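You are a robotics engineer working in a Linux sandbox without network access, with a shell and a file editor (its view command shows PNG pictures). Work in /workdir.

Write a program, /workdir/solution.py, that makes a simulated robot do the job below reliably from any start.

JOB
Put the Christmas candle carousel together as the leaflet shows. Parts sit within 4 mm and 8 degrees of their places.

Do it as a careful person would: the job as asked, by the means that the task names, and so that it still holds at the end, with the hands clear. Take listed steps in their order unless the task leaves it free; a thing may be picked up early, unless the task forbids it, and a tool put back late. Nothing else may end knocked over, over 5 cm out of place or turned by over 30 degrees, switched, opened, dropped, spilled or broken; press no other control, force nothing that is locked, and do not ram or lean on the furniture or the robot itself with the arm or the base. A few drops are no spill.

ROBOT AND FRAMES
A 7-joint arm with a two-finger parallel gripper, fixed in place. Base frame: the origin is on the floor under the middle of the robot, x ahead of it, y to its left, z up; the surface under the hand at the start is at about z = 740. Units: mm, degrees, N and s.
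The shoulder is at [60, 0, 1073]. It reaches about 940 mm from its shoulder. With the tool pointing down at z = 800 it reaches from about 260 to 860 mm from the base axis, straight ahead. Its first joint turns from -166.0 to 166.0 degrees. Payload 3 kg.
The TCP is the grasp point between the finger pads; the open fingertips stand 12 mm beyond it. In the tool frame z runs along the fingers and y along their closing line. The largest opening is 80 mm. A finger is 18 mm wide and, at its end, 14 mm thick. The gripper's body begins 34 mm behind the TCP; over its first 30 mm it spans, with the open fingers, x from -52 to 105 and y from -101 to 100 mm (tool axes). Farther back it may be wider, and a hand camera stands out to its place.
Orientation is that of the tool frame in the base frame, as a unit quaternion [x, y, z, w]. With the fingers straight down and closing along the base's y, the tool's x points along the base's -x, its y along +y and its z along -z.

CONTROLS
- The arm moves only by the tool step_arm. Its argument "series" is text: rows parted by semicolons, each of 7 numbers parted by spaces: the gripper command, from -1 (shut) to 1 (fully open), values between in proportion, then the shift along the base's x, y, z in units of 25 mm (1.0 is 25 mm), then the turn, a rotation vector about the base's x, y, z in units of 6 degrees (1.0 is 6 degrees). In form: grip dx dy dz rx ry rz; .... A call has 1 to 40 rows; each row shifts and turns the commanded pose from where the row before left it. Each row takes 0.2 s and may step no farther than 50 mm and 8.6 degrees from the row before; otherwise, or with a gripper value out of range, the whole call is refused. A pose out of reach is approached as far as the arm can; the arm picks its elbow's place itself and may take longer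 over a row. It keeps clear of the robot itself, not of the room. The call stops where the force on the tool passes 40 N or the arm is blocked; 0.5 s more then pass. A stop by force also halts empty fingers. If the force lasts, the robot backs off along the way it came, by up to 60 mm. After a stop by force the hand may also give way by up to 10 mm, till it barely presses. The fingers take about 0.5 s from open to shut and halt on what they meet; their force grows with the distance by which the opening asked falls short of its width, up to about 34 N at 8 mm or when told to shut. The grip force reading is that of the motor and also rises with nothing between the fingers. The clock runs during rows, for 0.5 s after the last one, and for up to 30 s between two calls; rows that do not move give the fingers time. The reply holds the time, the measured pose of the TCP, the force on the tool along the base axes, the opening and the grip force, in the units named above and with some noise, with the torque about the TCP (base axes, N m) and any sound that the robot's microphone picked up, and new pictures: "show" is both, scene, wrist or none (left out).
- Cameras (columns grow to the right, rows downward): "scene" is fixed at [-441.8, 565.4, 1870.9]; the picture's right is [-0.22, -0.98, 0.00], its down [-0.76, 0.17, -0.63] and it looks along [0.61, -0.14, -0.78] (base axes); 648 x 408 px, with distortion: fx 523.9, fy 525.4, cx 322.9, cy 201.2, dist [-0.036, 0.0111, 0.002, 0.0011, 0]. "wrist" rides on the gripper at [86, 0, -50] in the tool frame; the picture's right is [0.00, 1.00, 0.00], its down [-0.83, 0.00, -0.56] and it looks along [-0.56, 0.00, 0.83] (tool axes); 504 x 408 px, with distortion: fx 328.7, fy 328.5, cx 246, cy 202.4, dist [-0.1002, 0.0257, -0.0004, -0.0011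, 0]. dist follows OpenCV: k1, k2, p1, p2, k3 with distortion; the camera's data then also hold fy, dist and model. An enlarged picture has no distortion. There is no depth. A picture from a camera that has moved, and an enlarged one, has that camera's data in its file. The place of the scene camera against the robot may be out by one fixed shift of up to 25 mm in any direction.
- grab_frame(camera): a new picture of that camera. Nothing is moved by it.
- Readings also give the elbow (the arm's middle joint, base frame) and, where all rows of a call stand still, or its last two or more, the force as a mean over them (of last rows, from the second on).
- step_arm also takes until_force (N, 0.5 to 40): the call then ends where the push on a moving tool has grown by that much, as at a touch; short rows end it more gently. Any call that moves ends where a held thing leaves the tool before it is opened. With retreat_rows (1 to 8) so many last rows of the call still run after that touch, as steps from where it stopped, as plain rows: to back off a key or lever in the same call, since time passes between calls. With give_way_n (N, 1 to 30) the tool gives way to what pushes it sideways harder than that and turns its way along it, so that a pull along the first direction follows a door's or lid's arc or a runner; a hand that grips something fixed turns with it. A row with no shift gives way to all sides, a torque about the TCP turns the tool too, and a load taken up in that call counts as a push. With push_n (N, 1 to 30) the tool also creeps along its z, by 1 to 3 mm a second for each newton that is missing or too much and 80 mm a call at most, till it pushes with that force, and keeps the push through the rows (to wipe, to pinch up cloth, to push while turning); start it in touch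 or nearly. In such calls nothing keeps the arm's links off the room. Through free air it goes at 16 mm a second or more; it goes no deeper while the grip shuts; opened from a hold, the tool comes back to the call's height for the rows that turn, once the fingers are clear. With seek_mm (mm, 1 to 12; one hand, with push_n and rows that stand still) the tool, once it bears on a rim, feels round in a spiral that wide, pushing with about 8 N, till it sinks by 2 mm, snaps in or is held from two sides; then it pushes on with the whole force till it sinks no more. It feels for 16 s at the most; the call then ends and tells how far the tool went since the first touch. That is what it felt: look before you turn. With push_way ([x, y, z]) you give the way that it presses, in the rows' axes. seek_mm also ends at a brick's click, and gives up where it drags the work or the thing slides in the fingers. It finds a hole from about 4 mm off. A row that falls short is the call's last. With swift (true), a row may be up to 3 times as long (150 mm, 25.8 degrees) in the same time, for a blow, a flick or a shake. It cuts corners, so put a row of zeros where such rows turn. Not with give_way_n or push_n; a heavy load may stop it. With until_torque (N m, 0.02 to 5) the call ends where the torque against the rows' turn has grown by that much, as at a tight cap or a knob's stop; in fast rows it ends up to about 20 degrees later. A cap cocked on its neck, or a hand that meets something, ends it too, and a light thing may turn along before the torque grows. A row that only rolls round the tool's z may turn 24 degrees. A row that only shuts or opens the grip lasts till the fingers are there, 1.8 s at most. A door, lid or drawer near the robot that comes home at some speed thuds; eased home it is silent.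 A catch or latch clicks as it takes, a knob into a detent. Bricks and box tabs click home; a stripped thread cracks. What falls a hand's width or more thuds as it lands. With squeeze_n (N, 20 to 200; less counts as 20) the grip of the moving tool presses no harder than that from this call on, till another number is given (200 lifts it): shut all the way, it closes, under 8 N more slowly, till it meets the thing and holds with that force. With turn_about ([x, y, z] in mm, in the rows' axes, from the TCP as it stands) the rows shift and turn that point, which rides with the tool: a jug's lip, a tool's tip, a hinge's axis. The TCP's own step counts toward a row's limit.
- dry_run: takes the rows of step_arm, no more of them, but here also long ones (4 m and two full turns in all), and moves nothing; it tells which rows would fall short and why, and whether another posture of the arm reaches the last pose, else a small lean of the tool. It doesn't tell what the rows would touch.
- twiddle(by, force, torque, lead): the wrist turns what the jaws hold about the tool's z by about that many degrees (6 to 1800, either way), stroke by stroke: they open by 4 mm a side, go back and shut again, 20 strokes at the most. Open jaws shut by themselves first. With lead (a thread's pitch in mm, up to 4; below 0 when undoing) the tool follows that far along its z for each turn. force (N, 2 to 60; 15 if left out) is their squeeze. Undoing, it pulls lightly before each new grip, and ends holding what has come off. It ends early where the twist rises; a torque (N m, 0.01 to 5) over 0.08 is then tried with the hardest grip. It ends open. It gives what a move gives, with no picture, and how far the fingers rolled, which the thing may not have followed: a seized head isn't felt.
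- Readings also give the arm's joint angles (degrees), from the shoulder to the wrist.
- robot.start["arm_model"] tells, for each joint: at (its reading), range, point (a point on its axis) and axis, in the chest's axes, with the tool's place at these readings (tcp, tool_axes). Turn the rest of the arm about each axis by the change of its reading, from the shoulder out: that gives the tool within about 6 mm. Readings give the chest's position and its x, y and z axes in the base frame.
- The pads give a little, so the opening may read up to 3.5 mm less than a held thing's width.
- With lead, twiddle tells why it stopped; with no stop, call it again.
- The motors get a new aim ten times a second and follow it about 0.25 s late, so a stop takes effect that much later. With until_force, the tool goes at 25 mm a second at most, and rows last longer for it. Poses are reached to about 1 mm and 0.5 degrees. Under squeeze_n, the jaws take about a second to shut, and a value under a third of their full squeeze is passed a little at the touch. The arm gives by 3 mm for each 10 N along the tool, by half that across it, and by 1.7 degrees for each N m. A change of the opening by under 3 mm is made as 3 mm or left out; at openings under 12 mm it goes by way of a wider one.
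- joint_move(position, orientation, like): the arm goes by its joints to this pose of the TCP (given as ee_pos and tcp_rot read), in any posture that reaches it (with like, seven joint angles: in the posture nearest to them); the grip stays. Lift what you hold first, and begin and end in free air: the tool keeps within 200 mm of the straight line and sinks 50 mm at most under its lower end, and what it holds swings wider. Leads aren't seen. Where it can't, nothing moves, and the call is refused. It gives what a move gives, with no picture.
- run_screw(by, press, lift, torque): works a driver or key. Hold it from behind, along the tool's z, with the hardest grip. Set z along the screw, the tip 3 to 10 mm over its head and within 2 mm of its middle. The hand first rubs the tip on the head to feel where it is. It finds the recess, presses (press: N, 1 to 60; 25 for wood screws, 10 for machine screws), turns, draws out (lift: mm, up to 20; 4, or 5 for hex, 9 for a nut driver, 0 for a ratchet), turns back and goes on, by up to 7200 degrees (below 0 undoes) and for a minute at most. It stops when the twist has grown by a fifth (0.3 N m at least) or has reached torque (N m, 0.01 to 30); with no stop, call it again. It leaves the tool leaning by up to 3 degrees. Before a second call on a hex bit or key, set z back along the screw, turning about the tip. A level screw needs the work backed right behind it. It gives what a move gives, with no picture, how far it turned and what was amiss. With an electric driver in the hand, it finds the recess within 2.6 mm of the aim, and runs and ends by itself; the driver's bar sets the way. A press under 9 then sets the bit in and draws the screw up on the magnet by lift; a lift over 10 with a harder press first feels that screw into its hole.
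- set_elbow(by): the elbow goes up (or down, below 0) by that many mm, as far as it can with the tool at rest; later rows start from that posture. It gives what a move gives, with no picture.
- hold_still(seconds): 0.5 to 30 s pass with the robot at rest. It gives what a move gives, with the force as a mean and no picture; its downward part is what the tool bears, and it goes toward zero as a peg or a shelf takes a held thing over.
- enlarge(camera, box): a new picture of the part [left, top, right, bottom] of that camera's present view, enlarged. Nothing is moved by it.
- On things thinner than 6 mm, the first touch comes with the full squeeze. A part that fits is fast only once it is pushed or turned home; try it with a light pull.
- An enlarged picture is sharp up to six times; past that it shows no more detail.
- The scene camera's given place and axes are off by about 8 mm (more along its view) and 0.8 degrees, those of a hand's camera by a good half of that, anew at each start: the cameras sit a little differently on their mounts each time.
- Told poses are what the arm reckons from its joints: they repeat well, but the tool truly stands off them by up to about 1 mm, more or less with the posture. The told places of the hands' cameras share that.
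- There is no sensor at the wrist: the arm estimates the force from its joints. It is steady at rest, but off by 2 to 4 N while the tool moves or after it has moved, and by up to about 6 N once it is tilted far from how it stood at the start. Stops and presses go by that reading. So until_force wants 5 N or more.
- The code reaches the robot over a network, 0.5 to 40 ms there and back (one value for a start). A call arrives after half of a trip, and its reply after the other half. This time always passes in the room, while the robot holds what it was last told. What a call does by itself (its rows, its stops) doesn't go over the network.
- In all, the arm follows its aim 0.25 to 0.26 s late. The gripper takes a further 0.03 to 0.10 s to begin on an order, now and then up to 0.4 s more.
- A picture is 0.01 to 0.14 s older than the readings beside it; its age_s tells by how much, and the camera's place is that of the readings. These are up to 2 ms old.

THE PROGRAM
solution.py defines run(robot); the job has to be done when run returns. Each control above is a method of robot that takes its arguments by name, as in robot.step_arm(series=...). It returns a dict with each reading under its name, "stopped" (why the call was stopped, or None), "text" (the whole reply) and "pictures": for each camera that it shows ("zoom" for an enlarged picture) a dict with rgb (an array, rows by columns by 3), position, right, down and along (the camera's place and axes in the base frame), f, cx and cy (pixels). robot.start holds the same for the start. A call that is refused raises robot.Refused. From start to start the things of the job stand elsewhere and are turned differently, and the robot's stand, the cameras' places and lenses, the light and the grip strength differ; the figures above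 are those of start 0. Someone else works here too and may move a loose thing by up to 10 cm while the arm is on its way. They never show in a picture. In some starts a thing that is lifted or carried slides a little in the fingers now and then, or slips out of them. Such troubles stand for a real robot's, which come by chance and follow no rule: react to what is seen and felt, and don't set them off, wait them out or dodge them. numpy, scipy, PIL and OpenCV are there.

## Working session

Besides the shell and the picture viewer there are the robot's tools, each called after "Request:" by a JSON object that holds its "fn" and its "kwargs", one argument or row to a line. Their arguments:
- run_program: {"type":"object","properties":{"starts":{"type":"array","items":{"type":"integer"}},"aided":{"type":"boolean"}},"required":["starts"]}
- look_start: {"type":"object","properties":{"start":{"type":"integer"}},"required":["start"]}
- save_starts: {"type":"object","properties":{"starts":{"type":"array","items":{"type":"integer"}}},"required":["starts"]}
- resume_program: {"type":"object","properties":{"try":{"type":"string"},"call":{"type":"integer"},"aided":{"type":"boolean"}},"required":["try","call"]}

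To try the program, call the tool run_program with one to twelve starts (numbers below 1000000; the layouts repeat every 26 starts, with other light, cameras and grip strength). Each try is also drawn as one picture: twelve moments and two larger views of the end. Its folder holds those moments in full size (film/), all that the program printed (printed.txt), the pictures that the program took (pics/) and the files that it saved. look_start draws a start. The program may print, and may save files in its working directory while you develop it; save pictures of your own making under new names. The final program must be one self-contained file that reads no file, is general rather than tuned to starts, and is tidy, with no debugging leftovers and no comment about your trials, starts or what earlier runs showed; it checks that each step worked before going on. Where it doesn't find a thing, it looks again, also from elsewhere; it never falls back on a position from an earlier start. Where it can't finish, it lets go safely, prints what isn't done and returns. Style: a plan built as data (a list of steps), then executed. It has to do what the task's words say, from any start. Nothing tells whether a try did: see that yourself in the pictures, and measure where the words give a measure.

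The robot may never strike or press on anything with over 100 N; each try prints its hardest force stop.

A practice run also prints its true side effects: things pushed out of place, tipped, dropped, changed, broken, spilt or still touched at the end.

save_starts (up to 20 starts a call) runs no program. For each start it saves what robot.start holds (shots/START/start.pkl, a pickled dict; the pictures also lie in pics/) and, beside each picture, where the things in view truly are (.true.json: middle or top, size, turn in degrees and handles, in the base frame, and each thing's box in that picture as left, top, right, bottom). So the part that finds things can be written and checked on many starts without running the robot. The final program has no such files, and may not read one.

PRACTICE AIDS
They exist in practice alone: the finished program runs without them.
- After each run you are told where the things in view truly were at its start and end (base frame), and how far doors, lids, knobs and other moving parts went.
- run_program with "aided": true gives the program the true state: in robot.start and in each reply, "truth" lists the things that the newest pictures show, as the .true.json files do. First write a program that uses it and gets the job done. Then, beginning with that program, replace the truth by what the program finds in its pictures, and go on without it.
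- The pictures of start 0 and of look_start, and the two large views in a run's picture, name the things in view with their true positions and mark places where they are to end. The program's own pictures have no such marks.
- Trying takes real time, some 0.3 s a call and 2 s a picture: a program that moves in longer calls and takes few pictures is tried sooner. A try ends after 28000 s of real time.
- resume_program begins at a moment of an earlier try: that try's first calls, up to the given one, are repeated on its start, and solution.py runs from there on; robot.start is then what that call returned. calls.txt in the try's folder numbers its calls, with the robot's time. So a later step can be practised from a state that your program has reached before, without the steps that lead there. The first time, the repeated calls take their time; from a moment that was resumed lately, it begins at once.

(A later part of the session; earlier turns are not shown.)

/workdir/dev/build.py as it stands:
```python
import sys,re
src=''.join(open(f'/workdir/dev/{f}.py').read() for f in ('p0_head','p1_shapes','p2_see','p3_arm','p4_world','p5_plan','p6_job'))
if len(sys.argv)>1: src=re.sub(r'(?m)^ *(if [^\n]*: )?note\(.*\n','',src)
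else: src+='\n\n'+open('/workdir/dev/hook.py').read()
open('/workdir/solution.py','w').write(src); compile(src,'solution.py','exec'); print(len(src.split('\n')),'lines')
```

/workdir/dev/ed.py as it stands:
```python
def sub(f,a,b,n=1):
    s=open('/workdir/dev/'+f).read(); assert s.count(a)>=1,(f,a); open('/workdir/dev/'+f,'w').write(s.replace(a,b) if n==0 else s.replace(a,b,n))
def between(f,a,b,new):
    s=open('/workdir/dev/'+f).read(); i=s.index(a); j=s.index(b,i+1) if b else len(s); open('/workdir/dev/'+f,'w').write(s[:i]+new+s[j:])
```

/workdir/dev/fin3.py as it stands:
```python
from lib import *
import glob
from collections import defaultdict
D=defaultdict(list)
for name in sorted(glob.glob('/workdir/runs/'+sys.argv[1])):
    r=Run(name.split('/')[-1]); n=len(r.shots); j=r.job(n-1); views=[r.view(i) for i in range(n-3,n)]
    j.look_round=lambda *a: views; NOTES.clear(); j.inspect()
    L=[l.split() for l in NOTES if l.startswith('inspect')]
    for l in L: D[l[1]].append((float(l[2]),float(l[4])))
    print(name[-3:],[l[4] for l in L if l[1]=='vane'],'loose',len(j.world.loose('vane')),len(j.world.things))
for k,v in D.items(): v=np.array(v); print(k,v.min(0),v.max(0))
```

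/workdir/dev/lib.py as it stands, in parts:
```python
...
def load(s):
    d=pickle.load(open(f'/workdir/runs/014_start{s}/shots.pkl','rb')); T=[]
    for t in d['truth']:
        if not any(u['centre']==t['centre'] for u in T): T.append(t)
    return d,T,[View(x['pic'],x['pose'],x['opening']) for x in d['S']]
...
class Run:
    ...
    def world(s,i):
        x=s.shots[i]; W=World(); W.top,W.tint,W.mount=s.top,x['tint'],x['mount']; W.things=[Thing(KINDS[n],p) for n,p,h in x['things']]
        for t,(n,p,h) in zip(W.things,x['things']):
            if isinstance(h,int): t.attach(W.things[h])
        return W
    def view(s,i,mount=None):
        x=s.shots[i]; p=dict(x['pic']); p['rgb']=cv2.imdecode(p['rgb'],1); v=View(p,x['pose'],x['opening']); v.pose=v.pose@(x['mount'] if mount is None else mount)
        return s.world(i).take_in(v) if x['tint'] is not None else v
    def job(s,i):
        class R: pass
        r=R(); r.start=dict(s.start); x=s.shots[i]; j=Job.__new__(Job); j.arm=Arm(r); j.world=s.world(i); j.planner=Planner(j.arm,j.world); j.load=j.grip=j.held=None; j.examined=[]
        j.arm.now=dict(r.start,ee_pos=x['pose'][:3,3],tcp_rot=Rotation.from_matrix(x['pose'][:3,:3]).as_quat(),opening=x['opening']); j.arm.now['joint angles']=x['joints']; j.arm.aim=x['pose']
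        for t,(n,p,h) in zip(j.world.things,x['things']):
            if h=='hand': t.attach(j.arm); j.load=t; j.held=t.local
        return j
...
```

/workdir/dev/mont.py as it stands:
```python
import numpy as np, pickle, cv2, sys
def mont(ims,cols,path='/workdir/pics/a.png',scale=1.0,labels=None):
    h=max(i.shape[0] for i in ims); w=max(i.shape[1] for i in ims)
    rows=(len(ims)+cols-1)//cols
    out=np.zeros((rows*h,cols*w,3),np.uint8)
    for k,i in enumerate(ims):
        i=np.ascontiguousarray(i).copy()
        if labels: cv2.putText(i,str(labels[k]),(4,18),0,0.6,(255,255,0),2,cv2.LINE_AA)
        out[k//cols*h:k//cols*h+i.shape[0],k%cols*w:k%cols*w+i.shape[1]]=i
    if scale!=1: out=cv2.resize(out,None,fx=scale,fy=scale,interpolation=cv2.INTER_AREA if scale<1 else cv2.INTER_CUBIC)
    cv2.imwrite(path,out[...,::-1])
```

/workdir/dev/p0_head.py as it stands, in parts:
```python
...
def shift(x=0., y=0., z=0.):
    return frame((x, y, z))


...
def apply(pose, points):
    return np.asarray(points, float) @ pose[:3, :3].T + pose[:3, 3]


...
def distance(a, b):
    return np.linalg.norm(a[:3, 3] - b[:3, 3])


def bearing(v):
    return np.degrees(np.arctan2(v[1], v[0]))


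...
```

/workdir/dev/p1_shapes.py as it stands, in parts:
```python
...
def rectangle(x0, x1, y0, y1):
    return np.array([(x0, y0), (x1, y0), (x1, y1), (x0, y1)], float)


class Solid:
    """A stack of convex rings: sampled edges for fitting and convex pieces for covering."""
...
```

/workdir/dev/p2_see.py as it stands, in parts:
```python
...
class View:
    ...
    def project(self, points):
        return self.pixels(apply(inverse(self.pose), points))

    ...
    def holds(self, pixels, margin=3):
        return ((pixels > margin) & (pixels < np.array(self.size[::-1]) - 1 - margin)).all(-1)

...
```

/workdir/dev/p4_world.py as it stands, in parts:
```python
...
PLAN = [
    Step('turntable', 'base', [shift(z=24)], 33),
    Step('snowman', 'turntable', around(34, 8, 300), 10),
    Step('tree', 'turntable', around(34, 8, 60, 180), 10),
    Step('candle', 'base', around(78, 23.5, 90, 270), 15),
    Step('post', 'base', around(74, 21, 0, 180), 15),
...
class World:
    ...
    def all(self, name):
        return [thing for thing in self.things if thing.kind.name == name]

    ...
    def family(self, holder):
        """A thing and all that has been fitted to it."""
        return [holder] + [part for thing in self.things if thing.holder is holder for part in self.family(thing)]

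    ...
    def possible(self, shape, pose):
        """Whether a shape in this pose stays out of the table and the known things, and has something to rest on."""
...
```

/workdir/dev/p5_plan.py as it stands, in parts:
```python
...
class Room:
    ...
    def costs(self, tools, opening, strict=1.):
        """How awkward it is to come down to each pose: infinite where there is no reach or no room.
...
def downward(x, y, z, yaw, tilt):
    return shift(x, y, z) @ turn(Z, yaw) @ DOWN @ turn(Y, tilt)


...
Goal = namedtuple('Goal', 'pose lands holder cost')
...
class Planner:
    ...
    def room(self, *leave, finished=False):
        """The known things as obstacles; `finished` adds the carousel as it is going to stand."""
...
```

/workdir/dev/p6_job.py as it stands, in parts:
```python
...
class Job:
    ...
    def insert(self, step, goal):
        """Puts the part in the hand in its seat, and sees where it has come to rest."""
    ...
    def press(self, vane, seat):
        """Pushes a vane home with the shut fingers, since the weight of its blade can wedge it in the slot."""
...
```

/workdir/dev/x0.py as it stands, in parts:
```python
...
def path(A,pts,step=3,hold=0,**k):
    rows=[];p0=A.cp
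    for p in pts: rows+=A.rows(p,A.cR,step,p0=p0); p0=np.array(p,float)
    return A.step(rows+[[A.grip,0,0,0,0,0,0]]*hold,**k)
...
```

View /workdir/pics/a.png

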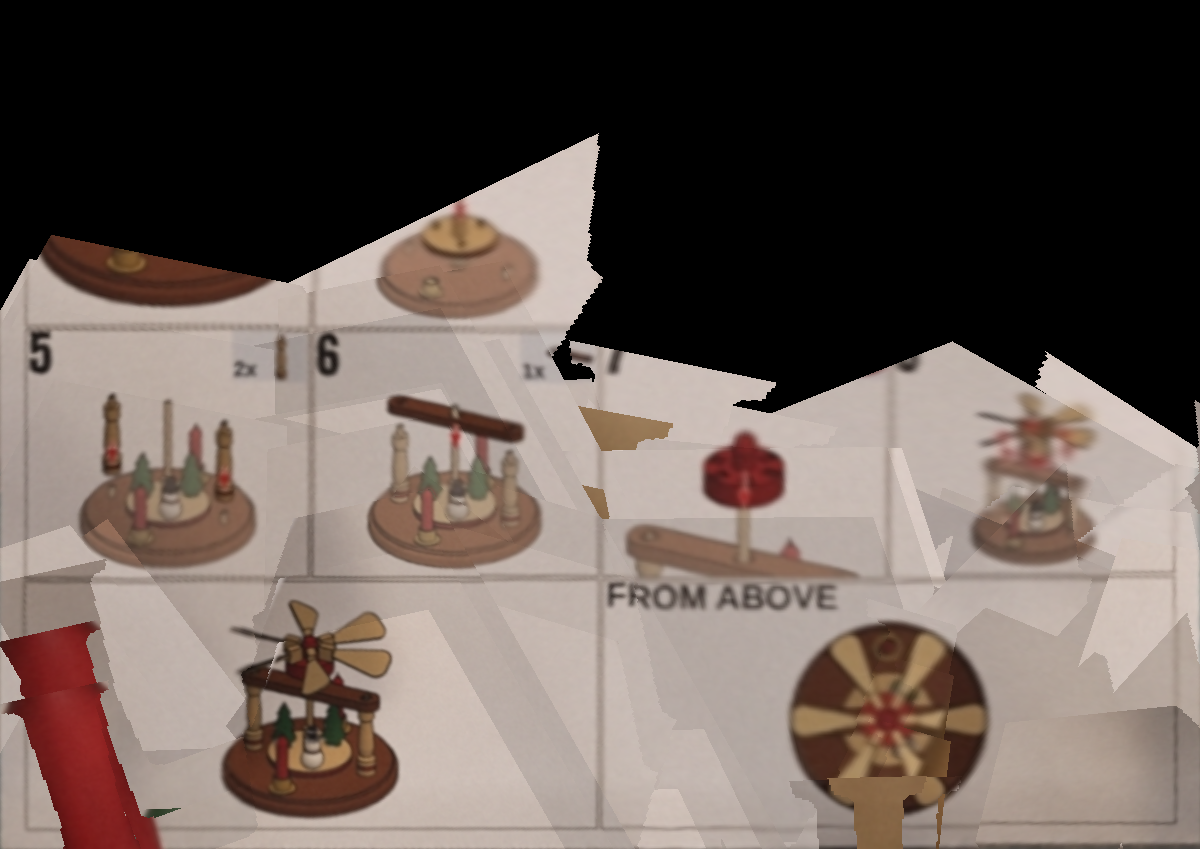

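```bash
cd /workdir/dev; python3 - <<'E'
from lib import *
ims=[]
for name in ('028_start117','028_start112','028_start120'):
    r=Run(name); c=[]
    for i in range(len(r.shots)):
        for n,p,h in r.shots[i]['things']:
            if n=='snowman':
                x=r.shots[i]; eye=np.array(x['pic']['position']); c.append((np.linalg.norm(eye-p[:3,3]),i,p,bearing(eye-p[:3,3])))
    c.sort(key=lambda a:a[0]); used=[]
    for d,i,p,b in c:
        if len(used)>=5: break
        if any(abs((b-u+180)%360-180)<25 for u in used): continue
        v=r.view(i); m=v.project(apply(p,(0,0,24))); s=int(36*v.focal/d)
        if not v.holds(m,s*.6): continue
        used.append(b); im=cv2.getRectSubPix(v.rgb,(2*s,2*s),tuple(map(float,m))); ims.append(cv2.resize(im,(230,230),interpolation=cv2.INTER_CUBIC)[::-1,::-1].copy())
mont(ims,5)
E
grep -h -i snowman ../shots/{0,1,2,3}/pics/*scene*.true.json 2>/dev/null | head -5; python3 - <<'E'
import json,glob
for s in range(6):
    for f in glob.glob(f'/workdir/shots/{s}/**/*scene*.true.json',recursive=True):
        d=json.load(open(f)); d=d if isinstance(d,list) else d.get('things',d)
        print(s,[t for t in d if 'snow' in t['name']])
E
```

```text
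{"time_s": 0.0, "things": [{"name": "carousel base", "centre": [488.0, 354.0, 768.0], "size": [210.0, 210.0, 57.0], "yaw": -45.0, "tilt": 0, "foot_top_z": [740.0, 797.0], "box": [294, 173, 369, 234]}, {"name": "carousel turntable", "centre": [335.0, 612.0, 813.0], "size": [100.0, 100.0, 147.0], "yaw": -127.0, "tilt": 0, "foot_top_z": [740.0, 887.0], "box": [227, 232, 266, 284]}, {"name": "wooden tree", "centre": [490.0, 669.0, 769.0], "size": [29.0, 29.0, 58.0], "yaw": 39.0, "tilt": 0, "foot_top_z": [740.0, 798.0], "box": [213, 210, 224, 227]}, {"name": "wooden tree", "centre": [100.0, 499.0, 769.0], "size": [29.0, 29.0, 58.0], "yaw": -123.0, "tilt": 0, "foot_top_z": [740.0, 798.0], "box": [302, 330, 315, 346]}, {"name": "wooden snowman", "centre": [676.0, 4.0, 764.0], "size": [26.0, 26.0, 49.0], "yaw": 131.0, "tilt": 0, "foot_top_z": [740.0, 789.0], "box": [423, 126, 432, 141]}, {"name": "carousel post", "centre": [196.0, 568.0, 811.0], "size": [22.0, 22.0, 104.0], "yaw": -45.0, "tilt": 0, "foot_top_z": [759.0, 863.0], "box": [264, 283, 276, 311]}, {"name": "carousel candle", "centre": [274.0, 489.0, 781.0], "size": [14.0, 14.0, 70.0], "yaw": -45.0, "tilt": 0, "foot_top_z": [746.0, 816.0], "box": [294, 260, 301, 277]}, {"name": "carousel post", "centre": [235.0, 529.0, 811.0], "size": [22.0, 22.0, 104.0], "yaw": -45.0, "tilt": 0, "foot_top_z": [759.0, 863.0], "box": [278, 266, 289, 294]}, {"name": "carousel candle", "centre": [313.0, 450.0, 781.0], "size": [14.0, 14.0, 70.0], "yaw": -45.0, "tilt": 0, "foot_top_z": [746.0, 816.0], "box": [307, 244, 313, 260]}, {"name": "carousel bridge", "centre": [241.0, 389.0, 746.0], "size": [180.0, 28.0, 12.0], "yaw": 142.0, "tilt": 0, "foot_top_z": [740.0, 752.0], "box": [321, 251, 358, 310]}, {"name": "fan hub", "centre": [541.0, 108.0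, 762.0], "size": [58.0, 57.0, 45.0], "yaw": 83.0, "tilt": 0, "foot_top_z": [740.0, 785.0], "box": [399, 165, 420, 183]}, {"name": "fan vane", "centre": [623.0, 434.0, 752.0], "size": [89.0, 34.0, 34.0], "yaw": -41.0, "tilt": 90, "foot_top_z": [728.0, 776.0], "box": [283, 159, 301, 186]}, {"name": "fan vane", "centre": [655.0, 199.0, 764.0], "size": [89.0, 34.0, 34.0], "yaw": 46.0, "tilt": 3, "foot_top_z": [745.0, 784.0], "box": [355, 141, 383, 154]}, {"name": "fan vane", "centre": [416.0, 149.0, 752.0], "size": [89.0, 34.0, 34.0], "yaw": 137.0, "tilt": 90, "foot_top_z": [728.0, 776.0], "box": [404, 197, 420, 223]}, {"name": "fan vane", "centre": [742.0, 287.0, 751.0], "size": [89.0, 34.0, 34.0], "yaw": 158.0, "tilt": 80, "foot_top_z": [726.0, 776.0], "box": [330, 127, 341, 149]}, {"name": "fan vane", "centre": [830.0, 164.0, 752.0], "size": [89.0, 34.0, 34.0], "yaw": -26.0, "tilt": 90, "foot_top_z": [728.0, 776.0], "box": [357, 110, 368, 124]}]}
{"time_s": 0.0, "things": [{"name": "carousel base", "centre": [478.0, -5.0, 768.0], "size": [210.0, 210.0, 57.0], "yaw": -12.0, "tilt": 0, "foot_top_z": [740.0, 797.0], "box": [272, 192, 335, 248]}, {"name": "carousel turntable", "centre": [611.0, 246.0, 813.0], "size": [100.0, 100.0, 147.0], "yaw": 14.0, "tilt": 0, "foot_top_z": [740.0, 887.0], "box": [274, 128, 301, 168]}, {"name": "wooden tree", "centre": [486.0, 465.0, 769.0], "size": [29.0, 29.0, 58.0], "yaw": 29.0, "tilt": 0, "foot_top_z": [740.0, 798.0], "box": [224, 132, 232, 145]}, {"name": "wooden tree", "centre": [738.0, 408.0, 769.0], "size": [29.0, 29.0, 58.0], "yaw": 79.0, "tilt": 0, "foot_top_z": [740.0, 798.0], "box": [284, 109, 291, 123]}, {"name": "wooden snowman", "centre": [319.0, 45.0, 764.0], "size": [26.0, 26.0, 49.0], "yaw": -54.0, "tilt": 0, "foot_top_z":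 [740.0, 789.0], "box": [251, 228, 260, 240]}, {"name": "carousel post", "centre": [451.0, 362.0, 811.0], "size": [22.0, 22.0, 104.0], "yaw": -106.0, "tilt": 0, "foot_top_z": [759.0, 863.0], "box": [226, 138, 234, 161]}, {"name": "carousel candle", "centre": [421.0, 255.0, 781.0], "size": [14.0, 14.0, 70.0], "yaw": -106.0, "tilt": 0, "foot_top_z": [746.0, 816.0], "box": [240, 169, 246, 181]}, {"name": "carousel post", "centre": [436.0, 309.0, 811.0], "size": [22.0, 22.0, 104.0], "yaw": -106.0, "tilt": 0, "foot_top_z": [759.0, 863.0], "box": [231, 148, 242, 171]}, {"name": "carousel candle", "centre": [406.0, 203.0, 781.0], "size": [14.0, 14.0, 70.0], "yaw": -106.0, "tilt": 0, "foot_top_z": [746.0, 816.0], "box": [244, 180, 252, 193]}, {"name": "carousel bridge", "centre": [303.0, 290.0, 746.0], "size": [180.0, 28.0, 12.0], "yaw": 109.0, "tilt": 0, "foot_top_z": [740.0, 752.0], "box": [190, 181, 233, 207]}, {"name": "fan hub", "centre": [387.0, -366.0, 762.0], "size": [58.0, 57.0, 45.0], "yaw": 177.0, "tilt": 0, "foot_top_z": [740.0, 785.0], "box": [351, 306, 372, 329]}, {"name": "fan vane", "centre": [332.0, -199.0, 752.0], "size": [89.0, 34.0, 34.0], "yaw": 162.0, "tilt": 89, "foot_top_z": [728.0, 776.0], "box": [295, 278, 324, 298]}, {"name": "fan vane", "centre": [678.0, 116.0, 752.0], "size": [89.0, 34.0, 34.0], "yaw": 43.0, "tilt": 90, "foot_top_z": [728.0, 776.0], "box": [319, 155, 328, 177]}, {"name": "fan vane", "centre": [559.0, -224.0, 751.0], "size": [89.0, 34.0, 34.0], "yaw": 55.0, "tilt": 80, "foot_top_z": [726.0, 776.0], "box": [360, 233, 376, 261]}, {"name": "fan vane", "centre": [356.0, -453.0, 751.0], "size": [89.0, 34.0, 34.0], "yaw": -158.0, "tilt": 80, "foot_top_z": [726.0, 776.0], "box": [371, 333, 387, 367]}, {"name": "fan vane", "centre": [620.0, -320.0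, 752.0], "size": [89.0, 34.0, 34.0], "yaw": -4.0, "tilt": 90, "foot_top_z": [728.0, 776.0], "box": [391, 244, 415, 268]}]}
{"time_s": 0.0, "things": [{"name": "carousel base", "centre": [404.0, 457.0, 768.0], "size": [210.0, 210.0, 57.0], "yaw": -45.0, "tilt": 0, "foot_top_z": [740.0, 797.0], "box": [275, 185, 363, 239]}, {"name": "carousel turntable", "centre": [324.0, 688.0, 813.0], "size": [100.0, 100.0, 147.0], "yaw": 37.0, "tilt": 0, "foot_top_z": [740.0, 887.0], "box": [277, 116, 313, 175]}, {"name": "wooden tree", "centre": [236.0, 803.0, 769.0], "size": [29.0, 29.0, 58.0], "yaw": -129.0, "tilt": 0, "foot_top_z": [740.0, 798.0], "box": [265, 129, 275, 148]}, {"name": "wooden tree", "centre": [194.0, 674.0, 769.0], "size": [29.0, 29.0, 58.0], "yaw": -83.0, "tilt": 0, "foot_top_z": [740.0, 798.0], "box": [243, 148, 254, 169]}, {"name": "wooden snowman", "centre": [513.0, 173.0, 764.0], "size": [26.0, 26.0, 49.0], "yaw": -100.0, "tilt": 0, "foot_top_z": [740.0, 789.0], "box": [361, 276, 375, 302]}, {"name": "carousel post", "centre": [115.0, 627.0, 811.0], "size": [22.0, 22.0, 104.0], "yaw": -61.0, "tilt": 0, "foot_top_z": [759.0, 863.0], "box": [208, 132, 217, 170]}, {"name": "carousel candle", "centre": [169.0, 530.0, 781.0], "size": [14.0, 14.0, 70.0], "yaw": -61.0, "tilt": 0, "foot_top_z": [746.0, 816.0], "box": [223, 166, 230, 189]}, {"name": "carousel post", "centre": [142.0, 579.0, 811.0], "size": [22.0, 22.0, 104.0], "yaw": -61.0, "tilt": 0, "foot_top_z": [759.0, 863.0], "box": [214, 140, 224, 180]}, {"name": "carousel candle", "centre": [197.0, 482.0, 781.0], "size": [14.0, 14.0, 70.0], "yaw": -61.0, "tilt": 0, "foot_top_z": [746.0, 816.0], "box": [230, 176, 238, 200]}, {"name": "carousel bridge", "centre": [95.0, 470.0, 746.0], "size": [180.0, 28.0, 12.0],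 "yaw": 136.0, "tilt": 0, "foot_top_z": [740.0, 752.0], "box": [171, 186, 216, 222]}, {"name": "fan hub", "centre": [238.0, 375.0, 762.0], "size": [58.0, 57.0, 45.0], "yaw": 172.0, "tilt": 0, "foot_top_z": [740.0, 785.0], "box": [230, 214, 257, 239]}, {"name": "fan vane", "centre": [567.0, 82.0, 752.0], "size": [89.0, 34.0, 34.0], "yaw": 5.0, "tilt": 90, "foot_top_z": [728.0, 776.0], "box": [374, 322, 426, 343]}, {"name": "fan vane", "centre": [428.0, 241.0, 752.0], "size": [89.0, 34.0, 34.0], "yaw": -37.0, "tilt": 90, "foot_top_z": [728.0, 776.0], "box": [304, 257, 346, 277]}, {"name": "fan vane", "centre": [624.0, 459.0, 752.0], "size": [89.0, 34.0, 34.0], "yaw": 46.0, "tilt": 90, "foot_top_z": [728.0, 776.0], "box": [395, 199, 424, 224]}, {"name": "fan vane", "centre": [802.0, 263.0, 752.0], "size": [89.0, 34.0, 34.0], "yaw": -2.0, "tilt": 90, "foot_top_z": [728.0, 776.0], "box": [486, 261, 533, 277]}, {"name": "fan vane", "centre": [817.0, 112.0, 752.0], "size": [89.0, 34.0, 34.0], "yaw": 158.0, "tilt": 90, "foot_top_z": [728.0, 776.0], "box": [514, 309, 568, 343]}]}
{"time_s": 0.0, "things": [{"name": "carousel base", "centre": [428.0, 442.0, 768.0], "size": [210.0, 210.0, 57.0], "yaw": -50.0, "tilt": 0, "foot_top_z": [740.0, 797.0], "box": [312, 161, 387, 215]}, {"name": "carousel turntable", "centre": [303.0, 704.0, 813.0], "size": [100.0, 100.0, 147.0], "yaw": -49.0, "tilt": 0, "foot_top_z": [740.0, 887.0], "box": [316, 91, 346, 141]}, {"name": "wooden tree", "centre": [315.0, 565.0, 769.0], "size": [29.0, 29.0, 58.0], "yaw": 38.0, "tilt": 0, "foot_top_z": [740.0, 798.0], "box": [319, 141, 328, 159]}, {"name": "wooden tree", "centre": [190.0, 691.0, 769.0], "size": [29.0, 29.0, 58.0], "yaw": 94.0, "tilt": 0, "foot_top_z": [740.0, 798.0], "box": [293, 114, 302, 130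]}, {"name": "wooden snowman", "centre": [807.0, 108.0, 764.0], "size": [26.0, 26.0, 49.0], "yaw": -170.0, "tilt": 0, "foot_top_z": [740.0, 789.0], "box": [486, 312, 502, 332]}, {"name": "carousel post", "centre": [117.0, 651.0, 811.0], "size": [22.0, 22.0, 104.0], "yaw": -48.0, "tilt": 0, "foot_top_z": [759.0, 863.0], "box": [268, 97, 275, 128]}, {"name": "carousel candle", "centre": [191.0, 568.0, 781.0], "size": [14.0, 14.0, 70.0], "yaw": -48.0, "tilt": 0, "foot_top_z": [746.0, 816.0], "box": [282, 127, 287, 146]}, {"name": "carousel post", "centre": [154.0, 610.0, 811.0], "size": [22.0, 22.0, 104.0], "yaw": -48.0, "tilt": 0, "foot_top_z": [759.0, 863.0], "box": [273, 105, 282, 137]}, {"name": "carousel candle", "centre": [227.0, 527.0, 781.0], "size": [14.0, 14.0, 70.0], "yaw": -48.0, "tilt": 0, "foot_top_z": [746.0, 816.0], "box": [288, 137, 294, 156]}, {"name": "carousel bridge", "centre": [111.0, 491.0, 746.0], "size": [180.0, 28.0, 12.0], "yaw": -47.0, "tilt": 0, "foot_top_z": [740.0, 752.0], "box": [239, 140, 265, 176]}, {"name": "fan hub", "centre": [628.0, 354.0, 762.0], "size": [58.0, 57.0, 45.0], "yaw": 103.0, "tilt": 0, "foot_top_z": [740.0, 785.0], "box": [406, 213, 430, 234]}, {"name": "fan vane", "centre": [576.0, 147.0, 752.0], "size": [89.0, 34.0, 34.0], "yaw": -47.0, "tilt": 90, "foot_top_z": [728.0, 776.0], "box": [367, 267, 400, 297]}, {"name": "fan vane", "centre": [282.0, 254.0, 741.0], "size": [89.0, 34.0, 34.0], "yaw": -5.0, "tilt": 29, "foot_top_z": [712.0, 770.0], "box": [259, 212, 295, 232]}, {"name": "fan vane", "centre": [449.0, 221.0, 752.0], "size": [89.0, 34.0, 34.0], "yaw": 51.0, "tilt": 90, "foot_top_z": [728.0, 776.0], "box": [318, 233, 350, 260]}, {"name": "fan vane", "centre": [694.0, 237.0, 752.0], "size": [89.0, 34.0, 34.0], "yaw":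 105.0, "tilt": 90, "foot_top_z": [728.0, 776.0], "box": [430, 245, 453, 282]}, {"name": "fan vane", "centre": [633.0, 43.0, 752.0], "size": [89.0, 34.0, 34.0], "yaw": 171.0, "tilt": 90, "foot_top_z": [728.0, 776.0], "box": [379, 318, 425, 349]}]}
0 [{'name': 'wooden snowman', 'centre': [676.0, 4.0, 764.0], 'size': [26.0, 26.0, 49.0], 'yaw': 131.0, 'tilt': 0, 'foot_top_z': [740.0, 789.0], 'box': [423, 126, 432, 141]}]
1 [{'name': 'wooden snowman', 'centre': [319.0, 45.0, 764.0], 'size': [26.0, 26.0, 49.0], 'yaw': -54.0, 'tilt': 0, 'foot_top_z': [740.0, 789.0], 'box': [251, 228, 260, 240]}]
2 [{'name': 'wooden snowman', 'centre': [513.0, 173.0, 764.0], 'size': [26.0, 26.0, 49.0], 'yaw': -100.0, 'tilt': 0, 'foot_top_z': [740.0, 789.0], 'box': [361, 276, 375, 302]}]
3 [{'name': 'wooden snowman', 'centre': [807.0, 108.0, 764.0], 'size': [26.0, 26.0, 49.0], 'yaw': -170.0, 'tilt': 0, 'foot_top_z': [740.0, 789.0], 'box': [486, 312, 502, 332]}]
4 [{'name': 'wooden snowman', 'centre': [428.0, 89.0, 764.0], 'size': [26.0, 26.0, 49.0], 'yaw': -9.0, 'tilt': 0, 'foot_top_z': [740.0, 789.0], 'box': [315, 257, 325, 271]}]
5 [{'name': 'wooden snowman', 'centre': [824.0, 209.0, 764.0], 'size': [26.0, 26.0, 49.0], 'yaw': 164.0, 'tilt': 0, 'foot_top_z': [740.0, 789.0], 'box': [450, 224, 463, 244]}]
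```

View /workdir/pics/a.png

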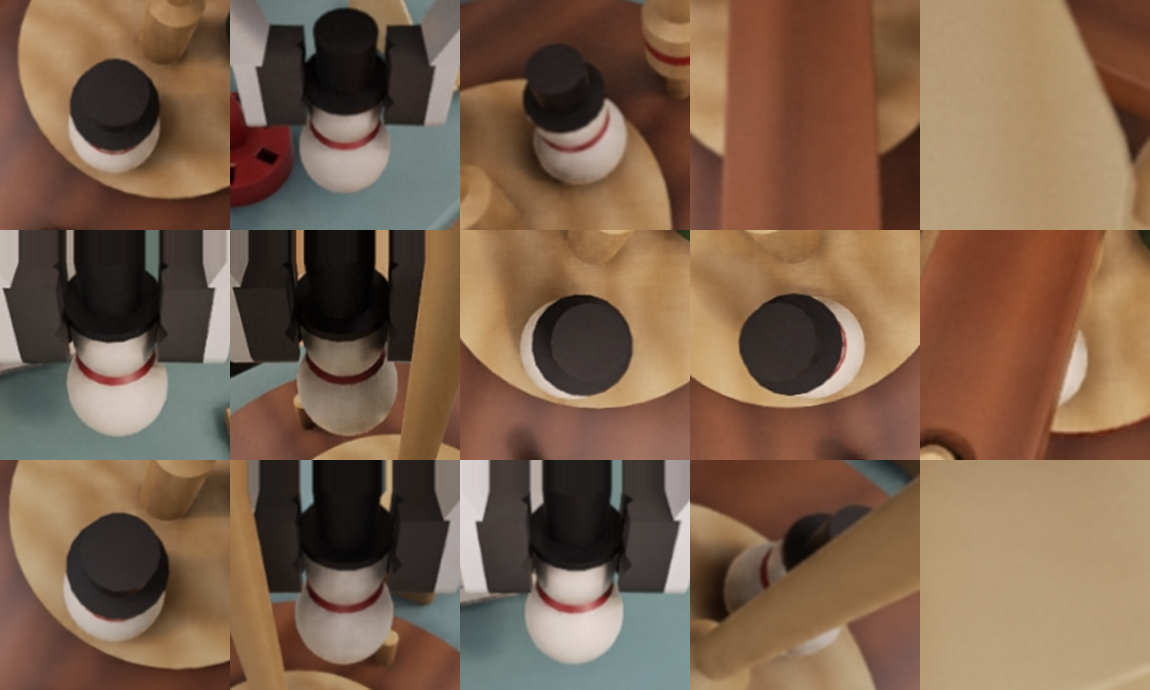

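```bash
cd /workdir/dev; python3 build.py final; awk 'length>120{print FILENAME": "FNR": "$0}' ../solution.py; python3 -m pyflakes ../solution.py 2>&1 | head
```

```text
1846 lines
../solution.py: 242:                Solid([np.c_[rectangle(-11, 11, 10, 27), np.full(4, -34)], np.c_[rectangle(-9, 9, 2, 16), np.full(4, -7)]]))
../solution.py: 913:         poses = [(pose, True) for pose in perches] + [(pose, False) for pose in poses if self.possible(kind.shape, pose)]
../solution.py: 1273:         return [Goal(shift(z=.7) @ flat @ release, flat, None, cost) for flat, cost in zip(flats, costs) if cost < np.inf]
python3.13: No module named pyflakes
```

```bash
cd /workdir/dev; python3 - <<'E'
from ed import sub
sub('p1_shapes.py',"""               Solid([np.c_[rectangle(-11, 11, 10, 27), np.full(4, -34)], np.c_[rectangle(-9, 9, 2, 16), np.full(4, -7)]]))""",
"""               Solid([np.c_[rectangle(-11, 11, 10, 27), np.full(4, -34)],
                      np.c_[rectangle(-9, 9, 2, 16), np.full(4, -7)]]))""")
sub('p4_world.py',"""        poses = [(pose, True) for pose in perches] + [(pose, False) for pose in poses if self.possible(kind.shape, pose)]
        fits = []
        for pose, perched in poses:
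""","""        poses, fits = [pose for pose in poses if self.possible(kind.shape, pose)], []
        for pose, perched in [*product(perches, [True]), *product(poses, [False])]:
""")
sub('p5_plan.py',"""        return [Goal(shift(z=.7) @ flat @ release, flat, None, cost) for flat, cost in zip(flats, costs) if cost < np.inf]""",
"""        return [Goal(shift(z=.7) @ flat @ release, flat, None, cost)
                for flat, cost in zip(flats, costs) if cost < np.inf]""")
E
python3 - <<'E'
import sys; sys.path.insert(0,'/workdir/dev')
from lib import *
# offline check of press(): the rows it would send, on the world of a finished run
for name in ('028_start123','028_start119','028_start112','028_start116'):
    r=Run(name); j=r.job(len(r.shots)-4); hub,=j.world.all('hub'); out=[]
    for v in j.world.all('vane'):
        seat=min((hub.pose@s for s in PLAN[-1].seats),key=lambda s:distance(s,v.pose))
        tools=[seat@downward(4,0,29.5,y,0) for y in (0,180)]
        out.append(j.planner.room(*j.world.family(hub),v).costs(tools,0).round(1).tolist())
    print(name,out)
E
python3 build.py
```

```text
028_start123 [[0.1, inf], [inf, 0.1], [0.7, 1.1], [0.3, 0.3], [0.5, 0.1], [1.0, 1.3]]
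028_start119 [[0.1, inf], [inf, 0.1], [1.1, 1.1], [0.7, 1.1], [0.3, 0.3], [0.5, 0.1]]
028_start112 [[0.2, inf], [0.2, 0.4], [1.2, 1.1], [0.6, 1.2], [0.8, 0.2], [inf, 0.3]]
028_start116 [[0.2, inf], [0.7, 1.2], [0.3, 0.4], [1.1, 1.0], [inf, 0.2], [0.6, 0.1]]
1928 lines
```

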